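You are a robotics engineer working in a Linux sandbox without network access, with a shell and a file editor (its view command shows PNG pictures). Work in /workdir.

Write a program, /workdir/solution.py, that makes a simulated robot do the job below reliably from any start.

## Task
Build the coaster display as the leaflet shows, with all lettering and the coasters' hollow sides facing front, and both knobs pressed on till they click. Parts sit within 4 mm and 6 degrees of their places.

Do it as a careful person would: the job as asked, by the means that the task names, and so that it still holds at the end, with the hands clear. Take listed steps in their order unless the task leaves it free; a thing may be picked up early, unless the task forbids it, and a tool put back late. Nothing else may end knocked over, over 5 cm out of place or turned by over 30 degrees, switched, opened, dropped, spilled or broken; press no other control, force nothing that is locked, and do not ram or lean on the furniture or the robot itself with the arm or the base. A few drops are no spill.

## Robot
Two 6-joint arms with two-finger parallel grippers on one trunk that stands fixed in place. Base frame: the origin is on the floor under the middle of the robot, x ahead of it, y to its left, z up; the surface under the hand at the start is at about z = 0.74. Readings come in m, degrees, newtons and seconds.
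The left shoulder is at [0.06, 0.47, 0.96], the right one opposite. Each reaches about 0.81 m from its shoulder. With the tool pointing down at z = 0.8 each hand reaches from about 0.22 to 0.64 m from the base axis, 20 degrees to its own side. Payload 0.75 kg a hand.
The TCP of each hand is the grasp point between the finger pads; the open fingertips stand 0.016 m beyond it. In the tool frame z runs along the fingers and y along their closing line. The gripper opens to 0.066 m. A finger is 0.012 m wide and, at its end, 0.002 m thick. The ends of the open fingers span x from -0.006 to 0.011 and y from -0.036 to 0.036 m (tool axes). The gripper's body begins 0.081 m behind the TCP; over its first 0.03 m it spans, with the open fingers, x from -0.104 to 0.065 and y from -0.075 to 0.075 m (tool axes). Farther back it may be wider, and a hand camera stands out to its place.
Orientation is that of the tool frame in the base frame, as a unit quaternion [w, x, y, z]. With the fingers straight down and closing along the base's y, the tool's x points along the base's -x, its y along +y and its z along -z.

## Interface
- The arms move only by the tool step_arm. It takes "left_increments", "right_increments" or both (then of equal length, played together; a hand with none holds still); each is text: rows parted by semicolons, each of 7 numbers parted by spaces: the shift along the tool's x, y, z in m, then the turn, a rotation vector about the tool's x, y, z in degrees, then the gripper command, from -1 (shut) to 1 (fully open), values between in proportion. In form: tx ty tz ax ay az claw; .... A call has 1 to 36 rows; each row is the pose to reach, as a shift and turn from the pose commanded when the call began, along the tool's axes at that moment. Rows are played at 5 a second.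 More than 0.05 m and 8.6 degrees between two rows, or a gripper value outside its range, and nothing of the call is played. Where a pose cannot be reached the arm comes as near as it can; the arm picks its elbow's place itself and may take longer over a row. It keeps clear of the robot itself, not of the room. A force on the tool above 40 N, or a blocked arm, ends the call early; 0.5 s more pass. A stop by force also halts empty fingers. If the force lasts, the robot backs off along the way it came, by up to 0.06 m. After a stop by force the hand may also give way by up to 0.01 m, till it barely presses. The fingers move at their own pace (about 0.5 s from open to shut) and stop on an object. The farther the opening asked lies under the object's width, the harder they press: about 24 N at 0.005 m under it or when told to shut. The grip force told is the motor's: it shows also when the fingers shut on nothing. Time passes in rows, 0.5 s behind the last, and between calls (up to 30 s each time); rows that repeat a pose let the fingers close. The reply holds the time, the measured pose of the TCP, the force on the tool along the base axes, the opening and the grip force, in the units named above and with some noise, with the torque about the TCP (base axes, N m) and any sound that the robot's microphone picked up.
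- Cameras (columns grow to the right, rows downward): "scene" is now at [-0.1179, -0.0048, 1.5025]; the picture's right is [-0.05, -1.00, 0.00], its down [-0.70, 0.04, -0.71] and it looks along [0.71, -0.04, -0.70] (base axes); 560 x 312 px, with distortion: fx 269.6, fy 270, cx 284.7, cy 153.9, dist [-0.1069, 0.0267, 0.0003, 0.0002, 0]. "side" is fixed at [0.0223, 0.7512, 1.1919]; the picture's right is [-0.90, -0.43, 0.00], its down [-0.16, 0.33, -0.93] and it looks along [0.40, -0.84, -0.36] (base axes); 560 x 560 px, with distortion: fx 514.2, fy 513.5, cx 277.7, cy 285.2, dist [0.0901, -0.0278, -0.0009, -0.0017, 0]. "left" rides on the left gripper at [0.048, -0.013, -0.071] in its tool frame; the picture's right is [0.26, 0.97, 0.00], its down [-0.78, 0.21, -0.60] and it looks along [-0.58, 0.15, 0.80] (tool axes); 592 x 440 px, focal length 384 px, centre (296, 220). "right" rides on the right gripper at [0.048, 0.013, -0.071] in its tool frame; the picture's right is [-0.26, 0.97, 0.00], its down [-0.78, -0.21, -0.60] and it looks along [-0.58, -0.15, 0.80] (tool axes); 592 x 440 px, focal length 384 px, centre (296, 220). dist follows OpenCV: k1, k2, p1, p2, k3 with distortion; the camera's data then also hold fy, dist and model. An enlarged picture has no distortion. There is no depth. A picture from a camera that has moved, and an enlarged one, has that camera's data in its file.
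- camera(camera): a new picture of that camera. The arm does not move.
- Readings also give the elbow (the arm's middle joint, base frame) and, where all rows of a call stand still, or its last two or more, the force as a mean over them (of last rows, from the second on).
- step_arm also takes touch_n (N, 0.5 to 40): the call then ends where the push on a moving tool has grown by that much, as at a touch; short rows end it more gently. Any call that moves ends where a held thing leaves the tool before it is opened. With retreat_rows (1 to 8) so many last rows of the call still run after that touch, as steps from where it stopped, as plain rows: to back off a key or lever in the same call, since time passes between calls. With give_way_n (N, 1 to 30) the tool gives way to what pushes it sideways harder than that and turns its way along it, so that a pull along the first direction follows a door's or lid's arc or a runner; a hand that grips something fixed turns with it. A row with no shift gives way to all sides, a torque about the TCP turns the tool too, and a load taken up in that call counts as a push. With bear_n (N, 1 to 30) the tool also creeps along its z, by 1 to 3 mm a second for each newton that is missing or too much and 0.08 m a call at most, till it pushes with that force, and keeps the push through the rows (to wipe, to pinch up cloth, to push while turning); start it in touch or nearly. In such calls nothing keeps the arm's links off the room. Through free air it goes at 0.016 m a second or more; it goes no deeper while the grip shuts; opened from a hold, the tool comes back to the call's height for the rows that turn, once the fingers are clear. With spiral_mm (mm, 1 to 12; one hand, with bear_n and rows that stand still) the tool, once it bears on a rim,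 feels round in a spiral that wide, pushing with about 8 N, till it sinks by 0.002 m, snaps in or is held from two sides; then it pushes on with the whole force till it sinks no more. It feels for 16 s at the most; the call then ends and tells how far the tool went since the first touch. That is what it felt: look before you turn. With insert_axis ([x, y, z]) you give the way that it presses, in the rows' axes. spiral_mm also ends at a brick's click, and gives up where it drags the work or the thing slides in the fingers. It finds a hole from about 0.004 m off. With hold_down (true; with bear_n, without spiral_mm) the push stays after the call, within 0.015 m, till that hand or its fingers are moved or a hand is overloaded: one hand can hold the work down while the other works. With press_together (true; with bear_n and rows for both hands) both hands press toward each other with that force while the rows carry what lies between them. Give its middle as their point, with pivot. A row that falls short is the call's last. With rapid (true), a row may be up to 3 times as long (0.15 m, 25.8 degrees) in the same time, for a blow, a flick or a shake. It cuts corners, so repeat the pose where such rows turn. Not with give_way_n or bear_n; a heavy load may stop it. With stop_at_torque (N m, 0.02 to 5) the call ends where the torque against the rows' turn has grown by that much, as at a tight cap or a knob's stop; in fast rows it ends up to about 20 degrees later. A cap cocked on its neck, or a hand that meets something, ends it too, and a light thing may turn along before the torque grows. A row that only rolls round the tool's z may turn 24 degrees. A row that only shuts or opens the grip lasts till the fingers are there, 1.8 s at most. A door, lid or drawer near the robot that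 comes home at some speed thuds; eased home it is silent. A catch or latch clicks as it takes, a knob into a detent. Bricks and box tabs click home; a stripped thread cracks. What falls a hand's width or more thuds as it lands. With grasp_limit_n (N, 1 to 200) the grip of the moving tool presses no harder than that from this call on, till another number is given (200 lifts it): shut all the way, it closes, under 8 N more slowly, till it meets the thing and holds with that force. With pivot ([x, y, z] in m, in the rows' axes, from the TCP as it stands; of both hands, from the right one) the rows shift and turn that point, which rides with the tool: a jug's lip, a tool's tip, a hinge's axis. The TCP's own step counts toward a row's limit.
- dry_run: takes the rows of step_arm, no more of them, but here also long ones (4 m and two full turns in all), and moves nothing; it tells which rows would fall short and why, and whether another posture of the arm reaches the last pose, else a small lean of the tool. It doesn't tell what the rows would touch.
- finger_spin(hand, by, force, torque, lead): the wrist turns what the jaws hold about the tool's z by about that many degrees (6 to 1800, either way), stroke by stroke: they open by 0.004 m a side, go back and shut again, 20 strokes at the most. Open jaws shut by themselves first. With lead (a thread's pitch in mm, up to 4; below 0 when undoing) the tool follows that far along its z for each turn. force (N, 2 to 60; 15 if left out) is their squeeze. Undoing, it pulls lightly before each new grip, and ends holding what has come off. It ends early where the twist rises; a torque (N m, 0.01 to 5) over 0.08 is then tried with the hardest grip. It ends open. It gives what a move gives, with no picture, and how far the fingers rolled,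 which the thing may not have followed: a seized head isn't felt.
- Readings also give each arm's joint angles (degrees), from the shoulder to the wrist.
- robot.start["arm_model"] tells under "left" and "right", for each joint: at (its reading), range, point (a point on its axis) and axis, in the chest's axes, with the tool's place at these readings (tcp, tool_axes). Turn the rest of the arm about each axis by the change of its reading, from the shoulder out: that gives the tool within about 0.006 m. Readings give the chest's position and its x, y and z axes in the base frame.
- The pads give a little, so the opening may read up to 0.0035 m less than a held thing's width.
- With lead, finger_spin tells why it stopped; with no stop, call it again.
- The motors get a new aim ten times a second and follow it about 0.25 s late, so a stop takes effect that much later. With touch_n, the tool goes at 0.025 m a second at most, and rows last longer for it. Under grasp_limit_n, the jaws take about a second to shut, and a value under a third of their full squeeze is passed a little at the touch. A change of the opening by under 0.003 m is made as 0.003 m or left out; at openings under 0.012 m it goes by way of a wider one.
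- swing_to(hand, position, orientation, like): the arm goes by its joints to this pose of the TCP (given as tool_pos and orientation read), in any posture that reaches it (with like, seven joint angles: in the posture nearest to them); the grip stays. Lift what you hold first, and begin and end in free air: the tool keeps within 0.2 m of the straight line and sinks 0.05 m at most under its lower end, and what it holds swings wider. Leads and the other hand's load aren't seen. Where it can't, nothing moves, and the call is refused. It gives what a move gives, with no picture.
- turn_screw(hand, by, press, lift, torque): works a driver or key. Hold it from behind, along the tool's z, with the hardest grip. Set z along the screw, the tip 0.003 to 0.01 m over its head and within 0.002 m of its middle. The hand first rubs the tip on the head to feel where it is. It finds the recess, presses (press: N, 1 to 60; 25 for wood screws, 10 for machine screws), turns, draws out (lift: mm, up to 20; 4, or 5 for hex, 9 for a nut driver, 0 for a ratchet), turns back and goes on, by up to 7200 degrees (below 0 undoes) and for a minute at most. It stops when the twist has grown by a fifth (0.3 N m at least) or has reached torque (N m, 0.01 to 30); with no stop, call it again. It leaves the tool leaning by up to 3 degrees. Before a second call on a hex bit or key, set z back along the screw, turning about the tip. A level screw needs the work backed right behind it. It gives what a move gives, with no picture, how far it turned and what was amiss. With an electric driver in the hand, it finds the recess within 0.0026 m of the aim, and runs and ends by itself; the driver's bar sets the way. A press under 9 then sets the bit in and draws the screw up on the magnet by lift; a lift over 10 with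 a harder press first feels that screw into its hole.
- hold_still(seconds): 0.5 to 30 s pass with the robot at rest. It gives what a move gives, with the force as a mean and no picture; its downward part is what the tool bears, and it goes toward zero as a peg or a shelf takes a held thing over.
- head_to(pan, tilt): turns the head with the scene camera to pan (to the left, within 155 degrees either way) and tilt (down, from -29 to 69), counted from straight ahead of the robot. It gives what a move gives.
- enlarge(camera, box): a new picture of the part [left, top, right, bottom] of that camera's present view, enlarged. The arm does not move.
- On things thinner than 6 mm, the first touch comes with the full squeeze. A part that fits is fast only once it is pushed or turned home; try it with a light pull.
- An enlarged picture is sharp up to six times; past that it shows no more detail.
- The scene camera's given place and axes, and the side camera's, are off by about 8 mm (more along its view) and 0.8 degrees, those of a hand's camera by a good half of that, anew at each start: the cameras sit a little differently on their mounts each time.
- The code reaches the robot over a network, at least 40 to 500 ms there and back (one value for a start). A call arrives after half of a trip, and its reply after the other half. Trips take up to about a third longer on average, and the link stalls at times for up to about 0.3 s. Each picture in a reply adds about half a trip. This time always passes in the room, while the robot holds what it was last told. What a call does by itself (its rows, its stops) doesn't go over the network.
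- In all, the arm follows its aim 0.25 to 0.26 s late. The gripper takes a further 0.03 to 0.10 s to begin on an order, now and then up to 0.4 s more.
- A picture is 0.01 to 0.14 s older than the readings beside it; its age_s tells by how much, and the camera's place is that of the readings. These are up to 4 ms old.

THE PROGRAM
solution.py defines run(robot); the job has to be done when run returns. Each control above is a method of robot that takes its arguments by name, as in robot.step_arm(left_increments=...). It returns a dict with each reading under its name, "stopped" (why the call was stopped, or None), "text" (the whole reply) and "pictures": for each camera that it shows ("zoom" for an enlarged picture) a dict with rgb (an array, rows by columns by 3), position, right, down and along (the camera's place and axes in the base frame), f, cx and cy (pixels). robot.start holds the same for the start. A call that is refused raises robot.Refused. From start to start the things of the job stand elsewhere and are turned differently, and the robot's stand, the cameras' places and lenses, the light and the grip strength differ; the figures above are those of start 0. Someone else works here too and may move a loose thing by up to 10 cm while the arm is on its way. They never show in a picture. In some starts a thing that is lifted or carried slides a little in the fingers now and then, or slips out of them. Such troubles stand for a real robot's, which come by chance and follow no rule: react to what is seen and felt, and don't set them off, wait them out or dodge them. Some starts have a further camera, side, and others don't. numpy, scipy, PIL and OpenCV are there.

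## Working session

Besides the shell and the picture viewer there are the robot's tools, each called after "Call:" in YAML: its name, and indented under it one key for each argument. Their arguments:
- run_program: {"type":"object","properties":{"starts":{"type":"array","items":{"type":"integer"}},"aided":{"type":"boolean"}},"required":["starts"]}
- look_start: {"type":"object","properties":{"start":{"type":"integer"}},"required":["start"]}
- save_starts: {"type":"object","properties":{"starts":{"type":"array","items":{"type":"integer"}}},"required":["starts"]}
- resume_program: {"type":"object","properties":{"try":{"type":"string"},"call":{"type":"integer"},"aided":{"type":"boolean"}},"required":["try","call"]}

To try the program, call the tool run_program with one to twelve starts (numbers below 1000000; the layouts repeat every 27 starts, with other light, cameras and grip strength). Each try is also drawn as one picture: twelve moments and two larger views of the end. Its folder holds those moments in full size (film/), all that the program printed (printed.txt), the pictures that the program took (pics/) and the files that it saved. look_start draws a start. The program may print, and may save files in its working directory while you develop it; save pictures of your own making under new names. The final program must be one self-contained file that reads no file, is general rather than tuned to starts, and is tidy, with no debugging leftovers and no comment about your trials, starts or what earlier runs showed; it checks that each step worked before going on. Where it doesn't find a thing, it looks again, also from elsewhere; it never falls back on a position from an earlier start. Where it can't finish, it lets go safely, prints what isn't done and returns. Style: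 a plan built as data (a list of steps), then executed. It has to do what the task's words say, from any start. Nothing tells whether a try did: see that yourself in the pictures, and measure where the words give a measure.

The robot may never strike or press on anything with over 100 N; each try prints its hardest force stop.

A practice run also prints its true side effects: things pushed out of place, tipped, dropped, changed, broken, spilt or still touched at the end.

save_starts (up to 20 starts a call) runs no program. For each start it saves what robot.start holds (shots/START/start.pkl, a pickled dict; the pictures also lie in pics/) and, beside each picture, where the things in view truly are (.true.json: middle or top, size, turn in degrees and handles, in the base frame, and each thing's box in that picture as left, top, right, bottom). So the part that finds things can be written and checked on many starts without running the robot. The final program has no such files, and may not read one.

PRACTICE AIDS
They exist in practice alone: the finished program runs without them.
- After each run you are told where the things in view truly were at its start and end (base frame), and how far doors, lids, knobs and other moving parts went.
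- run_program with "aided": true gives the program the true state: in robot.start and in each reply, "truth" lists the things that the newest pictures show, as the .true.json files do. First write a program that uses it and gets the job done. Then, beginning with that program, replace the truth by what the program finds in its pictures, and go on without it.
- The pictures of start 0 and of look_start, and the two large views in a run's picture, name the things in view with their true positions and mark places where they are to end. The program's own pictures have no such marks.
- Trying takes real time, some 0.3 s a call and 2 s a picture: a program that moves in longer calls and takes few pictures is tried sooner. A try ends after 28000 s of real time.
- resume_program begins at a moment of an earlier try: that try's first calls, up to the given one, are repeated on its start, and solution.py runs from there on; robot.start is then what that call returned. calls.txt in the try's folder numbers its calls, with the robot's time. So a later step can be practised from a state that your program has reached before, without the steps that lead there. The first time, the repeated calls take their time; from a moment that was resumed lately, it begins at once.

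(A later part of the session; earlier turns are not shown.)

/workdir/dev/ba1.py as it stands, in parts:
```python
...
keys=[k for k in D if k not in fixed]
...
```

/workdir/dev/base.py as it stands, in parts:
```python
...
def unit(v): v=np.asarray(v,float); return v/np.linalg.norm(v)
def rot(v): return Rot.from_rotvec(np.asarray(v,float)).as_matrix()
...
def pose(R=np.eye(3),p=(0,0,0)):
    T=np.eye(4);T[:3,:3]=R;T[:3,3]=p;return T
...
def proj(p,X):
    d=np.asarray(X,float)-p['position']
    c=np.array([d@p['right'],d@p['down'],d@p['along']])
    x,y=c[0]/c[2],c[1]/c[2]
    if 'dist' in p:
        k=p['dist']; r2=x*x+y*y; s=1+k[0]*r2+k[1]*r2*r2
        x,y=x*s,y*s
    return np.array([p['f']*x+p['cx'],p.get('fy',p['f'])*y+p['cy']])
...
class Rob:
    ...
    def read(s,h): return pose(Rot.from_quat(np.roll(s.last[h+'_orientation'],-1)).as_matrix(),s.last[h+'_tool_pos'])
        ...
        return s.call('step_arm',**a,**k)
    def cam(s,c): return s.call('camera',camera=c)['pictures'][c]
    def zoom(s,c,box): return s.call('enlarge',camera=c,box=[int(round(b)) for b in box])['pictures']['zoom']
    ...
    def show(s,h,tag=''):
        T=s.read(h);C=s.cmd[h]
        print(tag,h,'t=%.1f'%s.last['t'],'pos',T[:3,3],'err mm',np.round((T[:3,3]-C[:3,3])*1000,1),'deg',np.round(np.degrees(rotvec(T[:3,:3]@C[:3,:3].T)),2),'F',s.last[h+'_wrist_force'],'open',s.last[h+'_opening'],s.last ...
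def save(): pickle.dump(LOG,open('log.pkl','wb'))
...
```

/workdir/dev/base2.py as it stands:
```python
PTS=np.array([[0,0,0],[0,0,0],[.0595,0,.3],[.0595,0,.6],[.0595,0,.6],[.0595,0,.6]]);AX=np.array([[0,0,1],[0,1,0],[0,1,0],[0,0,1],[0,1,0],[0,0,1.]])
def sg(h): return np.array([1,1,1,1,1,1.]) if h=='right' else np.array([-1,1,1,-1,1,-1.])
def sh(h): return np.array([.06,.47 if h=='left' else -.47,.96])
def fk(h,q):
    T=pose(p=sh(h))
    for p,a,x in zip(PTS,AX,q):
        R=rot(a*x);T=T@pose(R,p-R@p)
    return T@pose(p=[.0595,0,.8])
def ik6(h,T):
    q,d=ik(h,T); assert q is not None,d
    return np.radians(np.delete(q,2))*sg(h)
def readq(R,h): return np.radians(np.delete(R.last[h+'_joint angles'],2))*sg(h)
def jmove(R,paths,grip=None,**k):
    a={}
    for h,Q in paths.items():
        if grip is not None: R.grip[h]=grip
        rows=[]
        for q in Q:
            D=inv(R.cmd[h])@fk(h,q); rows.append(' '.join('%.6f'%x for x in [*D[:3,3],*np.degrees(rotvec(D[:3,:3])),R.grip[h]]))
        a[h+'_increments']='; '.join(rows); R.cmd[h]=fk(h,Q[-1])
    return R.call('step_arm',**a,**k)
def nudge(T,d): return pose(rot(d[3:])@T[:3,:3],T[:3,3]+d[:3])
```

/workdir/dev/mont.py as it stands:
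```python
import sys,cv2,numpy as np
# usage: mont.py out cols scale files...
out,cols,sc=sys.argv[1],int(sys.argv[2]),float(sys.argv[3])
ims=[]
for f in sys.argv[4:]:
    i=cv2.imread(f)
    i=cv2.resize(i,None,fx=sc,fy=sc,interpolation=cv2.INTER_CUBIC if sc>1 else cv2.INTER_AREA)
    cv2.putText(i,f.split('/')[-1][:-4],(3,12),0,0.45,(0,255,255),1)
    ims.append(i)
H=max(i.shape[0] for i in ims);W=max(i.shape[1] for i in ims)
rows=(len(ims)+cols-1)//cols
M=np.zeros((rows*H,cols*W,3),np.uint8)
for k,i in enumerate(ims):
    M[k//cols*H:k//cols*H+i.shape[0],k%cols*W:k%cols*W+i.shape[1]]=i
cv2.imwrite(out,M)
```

View /workdir/dev/a.png

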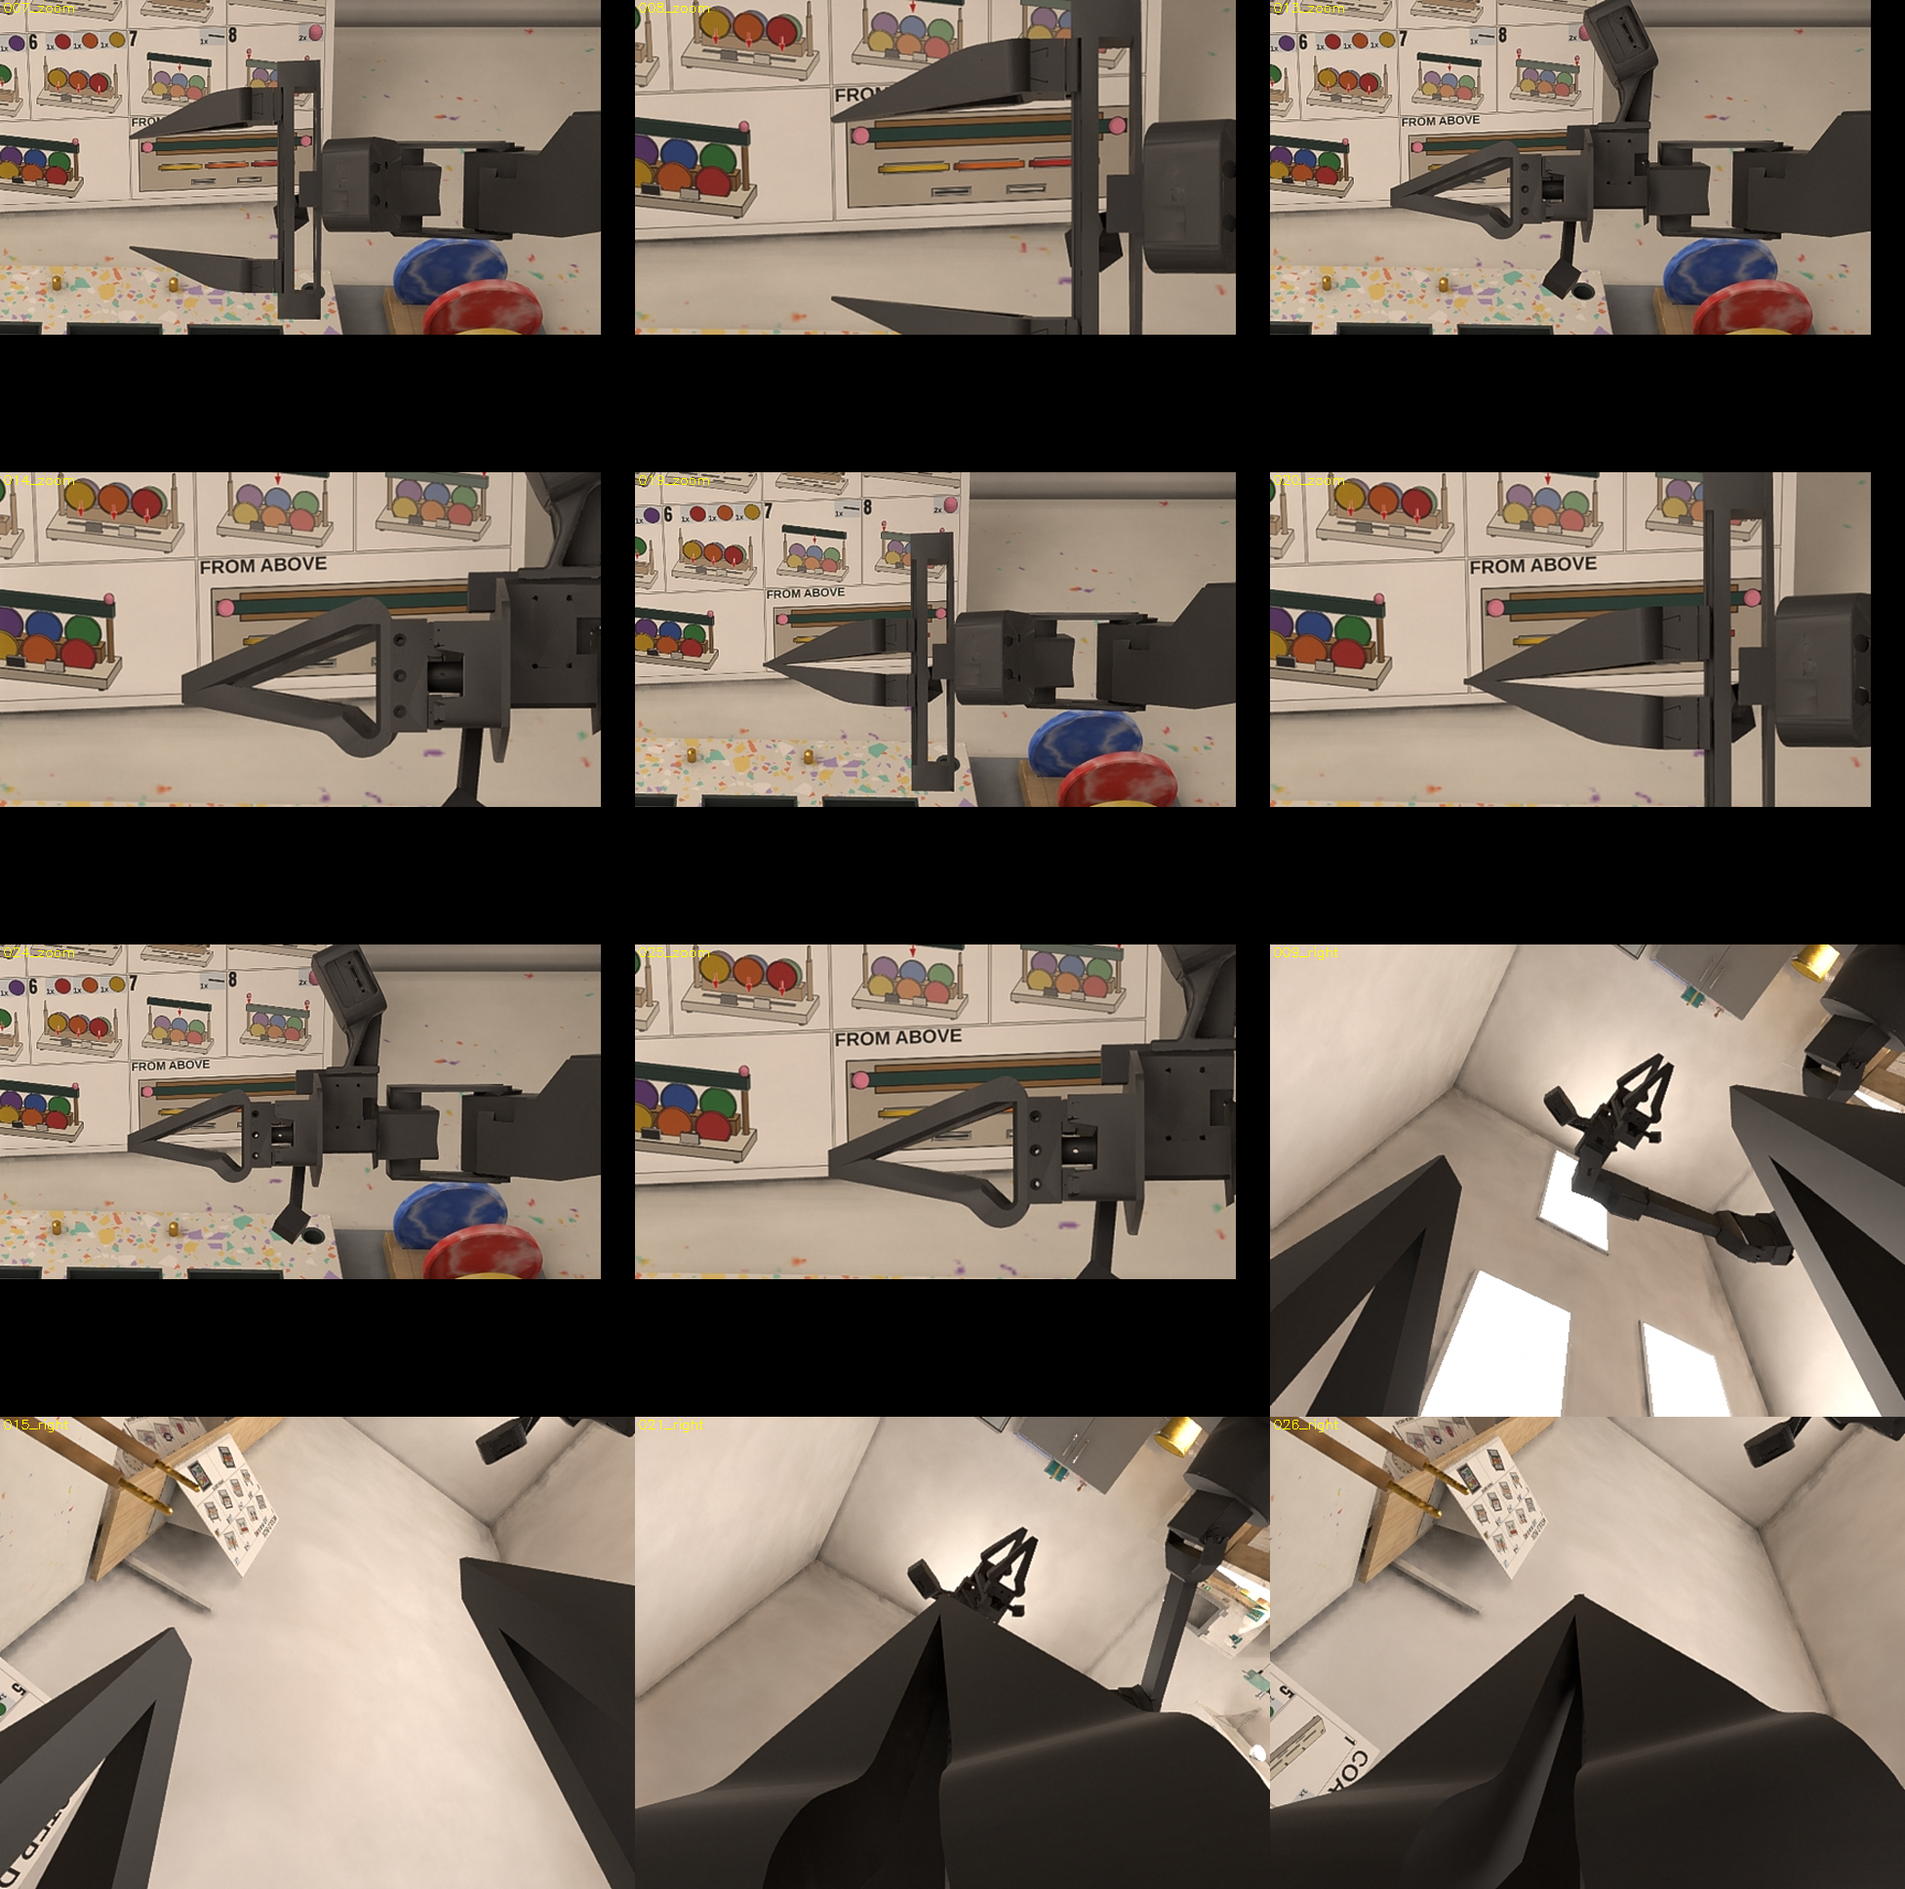

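View /workdir/runs/007_start0/film.png

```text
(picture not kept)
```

```bash
cd /workdir; cat > dev/lay.py <<'EOF'
import json,glob,numpy as np
def layout(s):
    T={}
    for f in sorted(glob.glob(f'/workdir/shots/{s}/pics/*.true.json')):
        seen={}
        for t in json.load(open(f))['things']: seen.setdefault(t['name'],[]).append(t)
        for k,v in seen.items():
            if len(v)>len(T.get(k,[])): T[k]=v
    return T
if __name__=='__main__':
  for s in range(27):
    T=layout(s);b=T['coaster display work board'][0];a=np.radians(b['yaw']+90);c=np.array(b['centre'][:2]);R=np.array([[np.cos(a),np.sin(a)],[-np.sin(a),np.cos(a)]])
    f=lambda t:'(%4.0f %4.0f %4.0f)'%(*(R@(np.array(t['centre'][:2])-c)*1000),(t['yaw']-b['yaw']+90)%180-90)
    print('%2d'%s,'B %.3f %6.3f %3.0f'%(*c,b['yaw']+90),'P',f(T['terrazzo display plinth'][0]),'R',f(T['slotted oak riser'][0]),'S',f(T['header sign'][0]),'K',*[f(k)[:10] for k in T.get('post knob',[])])
EOF
python dev/lay.py; python dev/mont.py dev/a.png 3 1.1 shots/{4,10,24,26,16,21}/pics/000_side.png
```

```text
 0 B 0.412 -0.012  -1 P (  85   -1    0) R ( -34  -82   -4) S (-120   -0    0) K (  10  344 (  24  269
 1 B 0.472 -0.005   0 P (  85    1    0) R ( -40    0    0) S (-120    0    0) K (   6  380 (  24  250
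 2 B 0.416  0.000   1 P (  85   -0    0) R ( -40   -0    0) S (-120    0    0) K (  25  340 (   6  241
 3 B 0.461  0.002   1 P (  85   -0    0) R ( -40   -0    0) S (-120   -1    0) K (  25  315 (  25  270
 4 B 0.502 -0.005   2 P (  85   -1    0) R ( -40    0    0) S (-120    0    0) K (  28  339 (  28  247
 5 B 0.407 -0.001   0 P (  85    0    0) R ( -40   -1    0) S (-130   27   13) K (  31  359 (  24  270
 6 B 0.454  0.087  -1 P (  85   -1    0) R ( -40    0    0) S (-108   45    3) K (  25  339 (  40  231
 7 B 0.418 -0.014   1 P (  85   -0    0) R ( -40    1    0) S (-120    1    0) K ( -10  444 (  27  271
 8 B 0.468 -0.009  -1 P (  85   -1    0) R ( -76   55    0) S (-120    1    0) K (  47  385 (  43  268
 9 B 0.411 -0.053  -1 P (  85    0    0) R ( -45   17   -7) S (-120   -0    0) K (  25  340 (  25  270
10 B 0.492 -0.033   0 P (  85    0    0) R ( -40    0    0) S (-123   24    9) K (  39  384 (  23  282
11 B 0.412 -0.045   0 P (  85    1    0) R ( -77   38    0) S (-120   -1    0) K (  47  382 (  37  268
12 B 0.414  0.016   0 P (  85    0    0) R ( -54   18    6) S (-120    0    0) K (  42  349 (  35  232
13 B 0.442 -0.025   0 P (  85   -1    0) R ( -40    0    0) S (-120    1    0) K (  15  395 (  16  229
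14 B 0.461 -0.041  -1 P (  79   31   -6) R ( -40   -1    0) S ( -96   -1   -4) K (   8  354 (  23  270
15 B 0.405 -0.027   1 P (  85   -0    0) R ( -40   -0    0) S (-120    0    0) K (  12  315 (  26  270
16 B 0.474 -0.075  -1 P (  85    0    0) R ( -40    0    0) S (-166   46   -1) K (  38  351 (  24  251
17 B 0.459 -0.056   1 P (  85   -0    0) R ( -40   -0    0) S (-120    0    0) K (  25  319 (  26  270
18 B 0.470  0.057  -1 P (  85   -1    0) R ( -40    0    0) S (-120    1    0) K (  26  356 (  19  249
19 B 0.448 -0.037  -1 P (  85   -1    0) R ( -37  -70    3) S (-125   38   11) K (  10  395 (  27  244
20 B 0.420  0.012   0 P (  85    1    0) R ( -40    0    0) S (-109  -11   -1) K (  33  396 (  43  243
21 B 0.415 -0.002   0 P ( 152   14   -1) R ( -52  -63    4) S (-120    0    0) K (  46  351 (  34  199
22 B 0.470 -0.074  -2 P (  85   -1    0) R ( -40   -0    0) S (-130   74  -13) K (  -4  444 (  11  243
23 B 0.406 -0.025   0 P (  85   -1    0) R ( -40    0    0) S (-121   14  -10) K (  21  322 (   8  262
24 B 0.505 -0.039   0 P (  85   -1    0) R ( -40    0    0) S (-126   19   -5) K (  21  389 (  13  235
25 B 0.412  0.001   0 P (  85    0    0) R ( -22   44   -3) S ( -98   10    1) K (  26  390 (  24  270
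26 B 0.507 -0.055   1 P (  67    8   -3) R ( -46  -75    2) S (-120   -1    0) K (  31  387 (  31  280
```

View /workdir/dev/a.png

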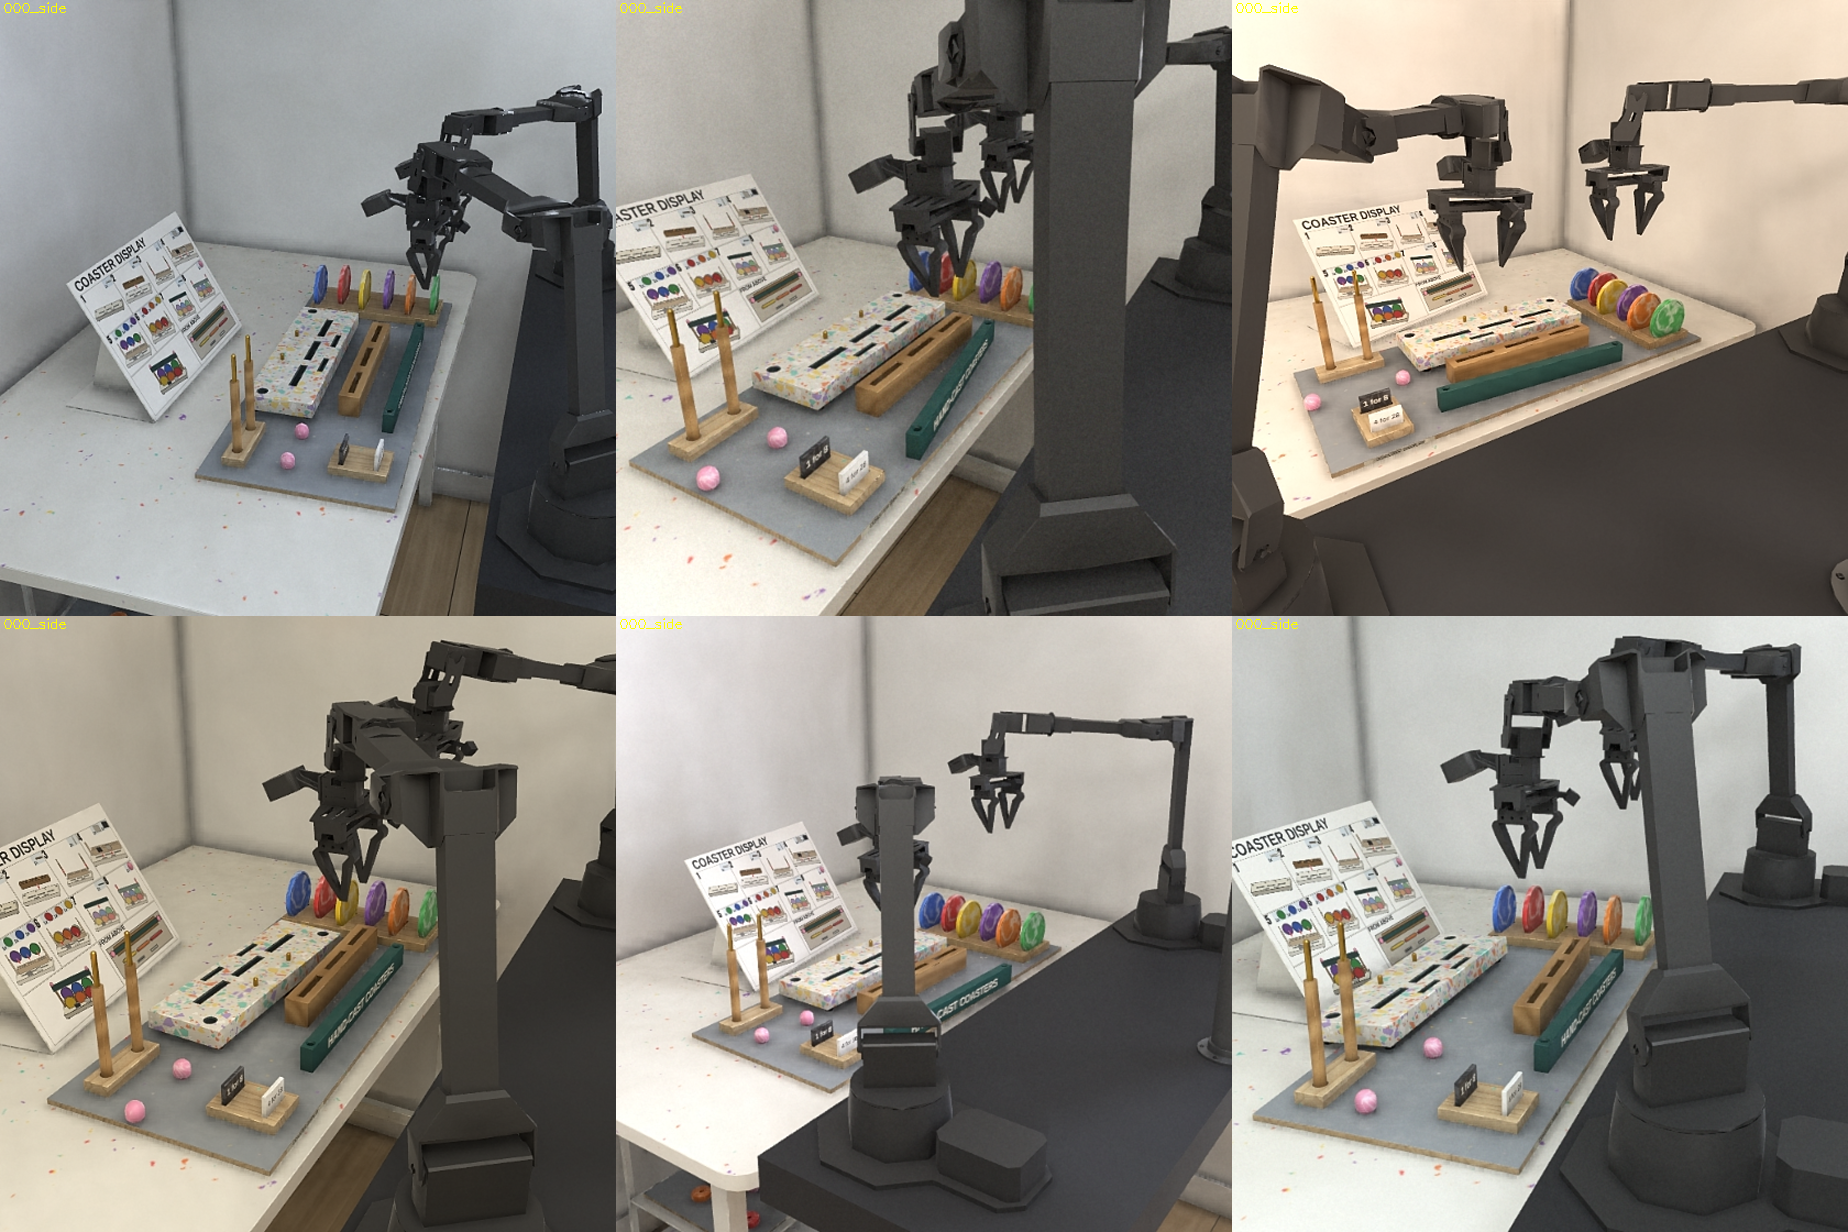

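```bash
cd /workdir; cat > dev/k.py <<'EOF'
exec(open('dev/base.py').read()+open('dev/base2.py').read())
L=pickle.load(open('runs/007_start0/log.pkl','rb'))
h='left'
def jac(h,q):
    T=pose(p=sh(h));J=[];E=fk(h,q)[:3,3]
    for p,a,x in zip(PTS,AX,q):
        w=T[:3,:3]@a;o=T[:3,:3]@p+T[:3,3];J.append(np.r_[np.cross(w,E-o),w])
        R=rot(a*x);T=T@pose(R,p-R@p)
    return np.array(J).T
A=[];B=[]
for l in L[1:]:
    if l[0]=='step_arm' and 'left_increments' in l[1]:
        r=l[2];q=np.radians(np.delete(r[h+'_joint angles'],2))*sg(h);qc=ik6(h,l[3][h])
        t=jac(h,q).T@np.r_[r[h+'_wrist_force'],r[h+'_moment']];A.append(q-qc);B.append(t)
        print(np.degrees(q-qc).round(1),t.round(2))
A=np.array(A);B=np.array(B)
for j in range(6): print(j,np.polyfit(A[:,j],B[:,j],1))
print(L[-1][2]['text'])
# gripper outline: rectify zooms onto the tool planes
ims=[]
for l in L[1:]:
    if l[0]=='enlarge' and l[1]['box'][2]-l[1]['box'][0]>120:
        p=l[2]['pictures']['zoom'];r=l[4];T=pose(Rot.from_quat(np.roll(r['right_orientation'],-1)).as_matrix(),r['right_tool_pos'])
        ax=1 if abs(T[:3,0]@unit(T[:3,3]-p['position']))>.7 else 0
        s=3000;zz,vv=np.meshgrid(np.arange(-.28,.05,1/s),np.arange(-.13,.11,1/s))
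        X=T[:3,3]+zz[...,None]*T[:3,2]+vv[...,None]*T[:3,ax]-p['position']
        u=p['f']*(X@p['right'])/(X@p['along'])+p['cx'];v=p['f']*(X@p['down'])/(X@p['along'])+p['cy']
        im=cv2.remap(p['rgb'][...,::-1].copy(),u.astype('f4'),v.astype('f4'),cv2.INTER_CUBIC);im=(255*(im/255)**.6).astype('u1')
        for z in range(-280,50,20): cv2.line(im,(int((z+280)*3),0),(int((z+280)*3),720),(0,200,0),1);cv2.putText(im,str(z),(int((z+280)*3),12),0,.4,(0,0,255))
        for y in range(-120,110,20): cv2.line(im,(0,(y+130)*3),(990,(y+130)*3),(0,200,0),1);cv2.putText(im,str(y),(0,(y+130)*3),0,.4,(0,0,255))
        ims.append(im)
cv2.imwrite('dev/a.png',np.hstack([ims[2],ims[3]]))
EOF
python dev/k.py
```

```text
[ 0.1  0.7  0.8 -0.1  0.3  0.2] [-0.22  0.35  1.22  0.04  1.08  0.02]
[-0.   0.6  0.2 -0.1  0.2  0.1] [ 0.23 -1.13 -0.67 -0.02 -0.13 -0.03]
[ 0.6  1.7 -0.6 -0.1 -0.6  0.5] [ 0.95 -2.   -4.56 -0.   -2.82  0.08]
[ 1.2  1.7 -1.1  0.1 -0.8  0.7] [ 1.95 -2.47 -5.32  0.26 -3.19  0.14]
[ 1.7  1.2 -0.9  0.1 -1.   0.8] [ 2.36 -3.68 -6.38  0.34 -3.51  0.2 ]
[ 2.2  1.2 -1.3  0.2 -1.   1. ] [ 2.24 -3.58 -6.63  0.36 -3.62  0.22]
[ 2.6  1.2 -1.7  0.4 -1.1  1.2] [ 3.41 -3.41 -6.84  0.69 -3.64  0.39]
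[ 3.   1.3 -2.   0.6 -1.7  1.7] [ 3.34 -3.26 -9.23  0.79 -4.86  0.79]
[ 3.4  1.1 -2.2  0.9 -1.8  2.2] [ 4.15 -3.79 -9.86  1.29 -4.77  1.11]
[ 3.8  0.9 -2.3  1.  -1.8  2.7] [  4.07  -4.22 -10.08   1.15  -4.74   1.1 ]
[ 4.   0.6 -2.3  1.1 -1.8  3. ] [ 3.09 -5.36 -9.61  1.43 -3.53  1.47]
[ 4.4  0.6 -2.5  1.2 -1.6  3.1] [  5.25  -5.22 -11.15   1.81  -4.7    1.28]
[ 4.7  0.5 -2.8  1.3 -1.7  2.8] [  5.76  -4.86 -10.9    1.85  -4.67   1.21]
[ 5.   0.1 -2.5  0.7 -1.7  0.8] [  6.06  -6.73 -10.05   0.97  -4.71   0.22]
[ 5.1 -0.2 -2.1  0.6 -1.6  1.1] [ 6.44 -6.75 -9.6   1.   -4.42  0.18]
[ 5.5 -0.2 -2.2  0.5 -1.7  0.8] [  6.69  -7.13 -10.11   0.87  -4.78   0.1 ]
[ 5.7 -0.2 -2.3  0.3 -1.4  0.9] [ 6.75 -7.19 -9.6   0.8  -4.38 -0.02]
[ 6.1 -0.2 -2.5  0.3 -1.5  0.8] [  7.01  -6.87 -10.15   0.8   -4.75  -0.02]
[ 6.1 -0.4 -2.   0.3 -1.4  0.9] [ 7.83 -7.17 -8.5   0.97 -3.9   0.  ]
[ 6.4 -0.2 -2.3  0.1 -1.5  1. ] [ 8.08 -7.23 -9.27  0.94 -4.17 -0.04]
[ 6.7 -0.2 -2.4  0.2 -1.7  1. ] [ 7.89 -6.65 -9.38  0.88 -4.34 -0.02]
[ 6.6 -0.5 -2.   0.2 -1.1  1.1] [ 7.88 -6.96 -8.05  0.95 -3.59  0.02]
[-0.3  1.4  1.1 -0.3  0.1  0.6] [-0.11  0.75  0.51 -0.02  0.06  0.03]
0 [67.5205  0.0621]
1 [158.6097  -6.0863]
2 [187.5843  -2.1976]
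3 [63.1288  0.3281]
4 [139.3362  -0.6014]
5 [30.8499 -0.3151]
t: 57.1
left_tool_pos: [0.3903, 0.1483, 0.9321]
left_orientation: [0.099, -0.012, 0.986, -0.13]
left_wrist_force: [0.0, -0.2, -1.7]
left_moment: [-0.04, 0.0, -0.04]
left_opening: 0.0
left_grasp_force: 18.0
left_joint angles: [43.0, 12.3, 0.0, 101.1, 4.0, 48.1, 42.2]
left_elbow: [0.1488, 0.3871, 1.24]
right_tool_pos: [0.2496, -0.4694, 1.0965]
right_orientation: [-0.006, -0.004, 1.0, 0.001]
right_wrist_force: [0.5, 0.6, -0.4]
right_moment: [0.03, -0.02, 0.05]
right_opening: 0.0
right_grasp_force: 17.6
right_joint angles: [0.1, -31.1, 0.0, 111.8, 0.1, 100.1, -0.4]
right_elbow: [-0.0441, -0.4699, 1.2478]
left joints allow a turn about the tool's z of: [210.0, -130.0]
chest position: [0.0, -0.0001, 0.9599]
chest axes: [[1.0, 0.0, 0.0], [0.0, 1.0, 0.0], [0.0, 0.0, 1.0]]
head pan, tilt: [-0.1, 44.9]
```

View /workdir/dev/a.png

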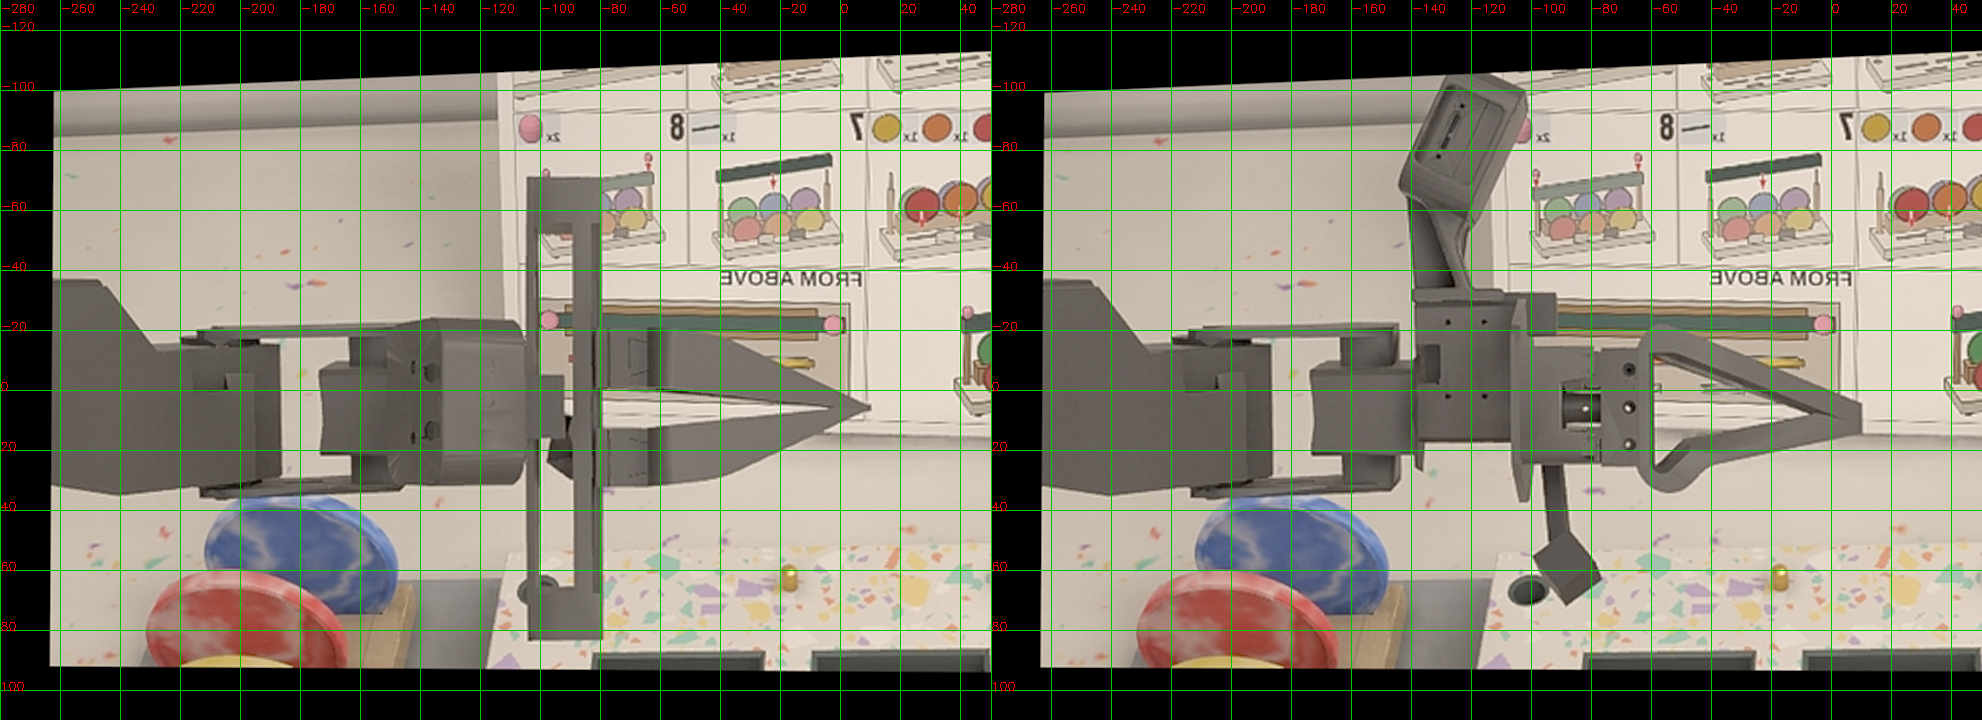

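```bash
cd /workdir; (time python dev/ba1.py runs/005_start2) 2>&1 | tail -24; python - <<'EOF'
import pickle
L=pickle.load(open('/workdir/runs/007_start0/log.pkl','rb'))
for n in ('camera','enlarge','swing_to','head_to'):
    l=[l for l in L if l[0]==n][0]; print(n,list(l[2].keys())); 
    for k,p in l[2].get('pictures',{}).items(): print({a:b for a,b in p.items() if a!='rgb'})
EOF
```

```text
9 0.17577899725349408
10 0.17579337201472653
{'pt': 30.69, 'hx': 37.69, 'hy': 180.24, 'hr': 10.74, 'sx': -11.26, 'sy': 106.18, 'sw': 15.6, 'sl': 84.18, 'tx': -47.31, 'ty': 53.11, 'tw': 11.84, 'tl': 56.19, 'px': 37.67, 'py': 53.08, 'pr': 3.89, 'ph': 13.95, 'rw': 39.84, 'rh': 43.75, 'rsw': 12.0, 'rsl': 80.0, 'rsy': 106.0, 'gl': 388.0, 'gw': 19.92, 'gh': 39.03, 'ghy': 180.0, 'ghr': 4.5, 'cx0': -149.49, 'cx1': 151.23, 'cy0': -375.65, 'cy1': -255.31, 'ch': 16.2, 'sx0': 95.83, 'sx1': 135.9, 'sy0': 245.5, 'sy1': 365.63, 'sh': 16.46, 'tx0': -144.43, 'tx1': -45.63, 'ty0': 269.4, 'ty1': 340.67, 'th': 16.5, 'bx': 169.66, 'by': 399.65, 'bt': 8.62, 'pw': 64.62, 'pl': 200.0, 'rl': 160.0, 'cr': 49.54, 'ct': 4.57, 'postr': 7.85, 'posth': 153.94, 'tipr': 3.91, 'tl2': 24.99, 'tw2': 2.97, 'th2': 20.24, 'kr': 12.77, 'kh': 13.58, 'kb': 8.0}
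plinth [85.2531  0.1439 41.3621] [ 0.      0.     -0.0019]
riser [-39.3969   0.1975   0.    ] [-0.      0.      0.0206]
coaster [ -26.0885 -320.4546   49.9584] [-0.1988 -0.0443  0.0871]
coaster [ 136.0555 -304.5399   49.7032] [2.2921 0.3389 0.514 ]
coaster [-134.2858 -320.3617   50.1913] [ 0.7045 -0.1483  0.0593]
coaster [  27.8523 -304.3357   50.1406] [-4.7102 -0.067   0.0659]
coaster [ -80.2313 -304.3884   50.338 ] [ 2.9872 -0.2946  0.0656]
coaster [  81.9599 -320.3632   50.32  ] [ 0.3613 -0.1909  0.16  ]
post [115.373  340.2582   0.4977] [-0.0865  0.224  -2.4561]
post [115.3076 270.2368   0.2431] [-0.1102  0.3395 -6.8335]
sign [-119.469    -0.0284    0.    ] [-0.      0.      0.0075]
tile [-64.5485 305.2166  24.7276] [ 0.3665 -0.3212  0.3341]
tile [-124.5112  305.2341   24.5448] [-0.0858  0.0708  0.0111]
knob [ 23.5023 338.8073   0.    ] [-0.      0.     -0.1888]
knob [  6.5328 241.2361  -0.    ] [ -0.       0.     -74.7123]
board [0. 0. 0.] [0. 0. 0.]
scene [-12.76     5.8493  10.365 ] [-0.5478  0.8723 -0.2608]

real	0m31.116s
user	0m30.844s
sys	0m0.360s
camera ['stopped', 'text', 'taken', 'truth', 'pictures']
{'position': array([-1.1830e-01, -2.0000e-04,  1.5017e+00]), 'right': array([-0.0013, -1.    ,  0.    ]), 'down': array([-0.7062,  0.0009, -0.708 ]), 'along': array([ 0.708 , -0.0009, -0.7062]), 'f': 269.6, 'cx': 284.7, 'cy': 153.9, 'fy': 270.0, 'dist': array([-0.1069,  0.0267,  0.0003,  0.0002,  0.    ]), 'model': 'radial', 'age_s': 0.04}
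enlarge ['stopped', 'text', '3.64 times; it has an f, cx and cy of its own', 'truth', 'pictures']
{'position': array([-1.1830e-01, -1.0000e-04,  1.5017e+00]), 'right': array([-0.0013, -1.    ,  0.    ]), 'down': array([-0.7062,  0.0009, -0.708 ]), 'along': array([ 0.708 , -0.0009, -0.7062]), 'f': 981.7, 'cx': 86.8, 'cy': 217.4, 'age_s': 0.032}
swing_to ['stopped', 'text', 't', 'left_tool_pos', 'left_orientation', 'left_wrist_force', 'left_moment', 'left_opening', 'left_grasp_force', 'left_joint angles', 'left_elbow', 'right_tool_pos', 'right_orientation', 'right_wrist_force', 'right_moment', 'right_opening', 'right_grasp_force', 'right_joint angles', 'right_elbow', 'chest position', 'chest axes', 'head pan, tilt', 'truth', 'pictures']
head_to ['stopped', 'text', 't', 'left_tool_pos', 'left_orientation', 'left_wrist_force', 'left_moment', 'left_opening', 'left_grasp_force', 'left_joint angles', 'left_elbow', 'right_tool_pos', 'right_orientation', 'right_wrist_force', 'right_moment', 'right_opening', 'right_grasp_force', 'right_joint angles', 'right_elbow', 'chest position', 'chest axes', 'head pan, tilt', 'truth', 'pictures']
```

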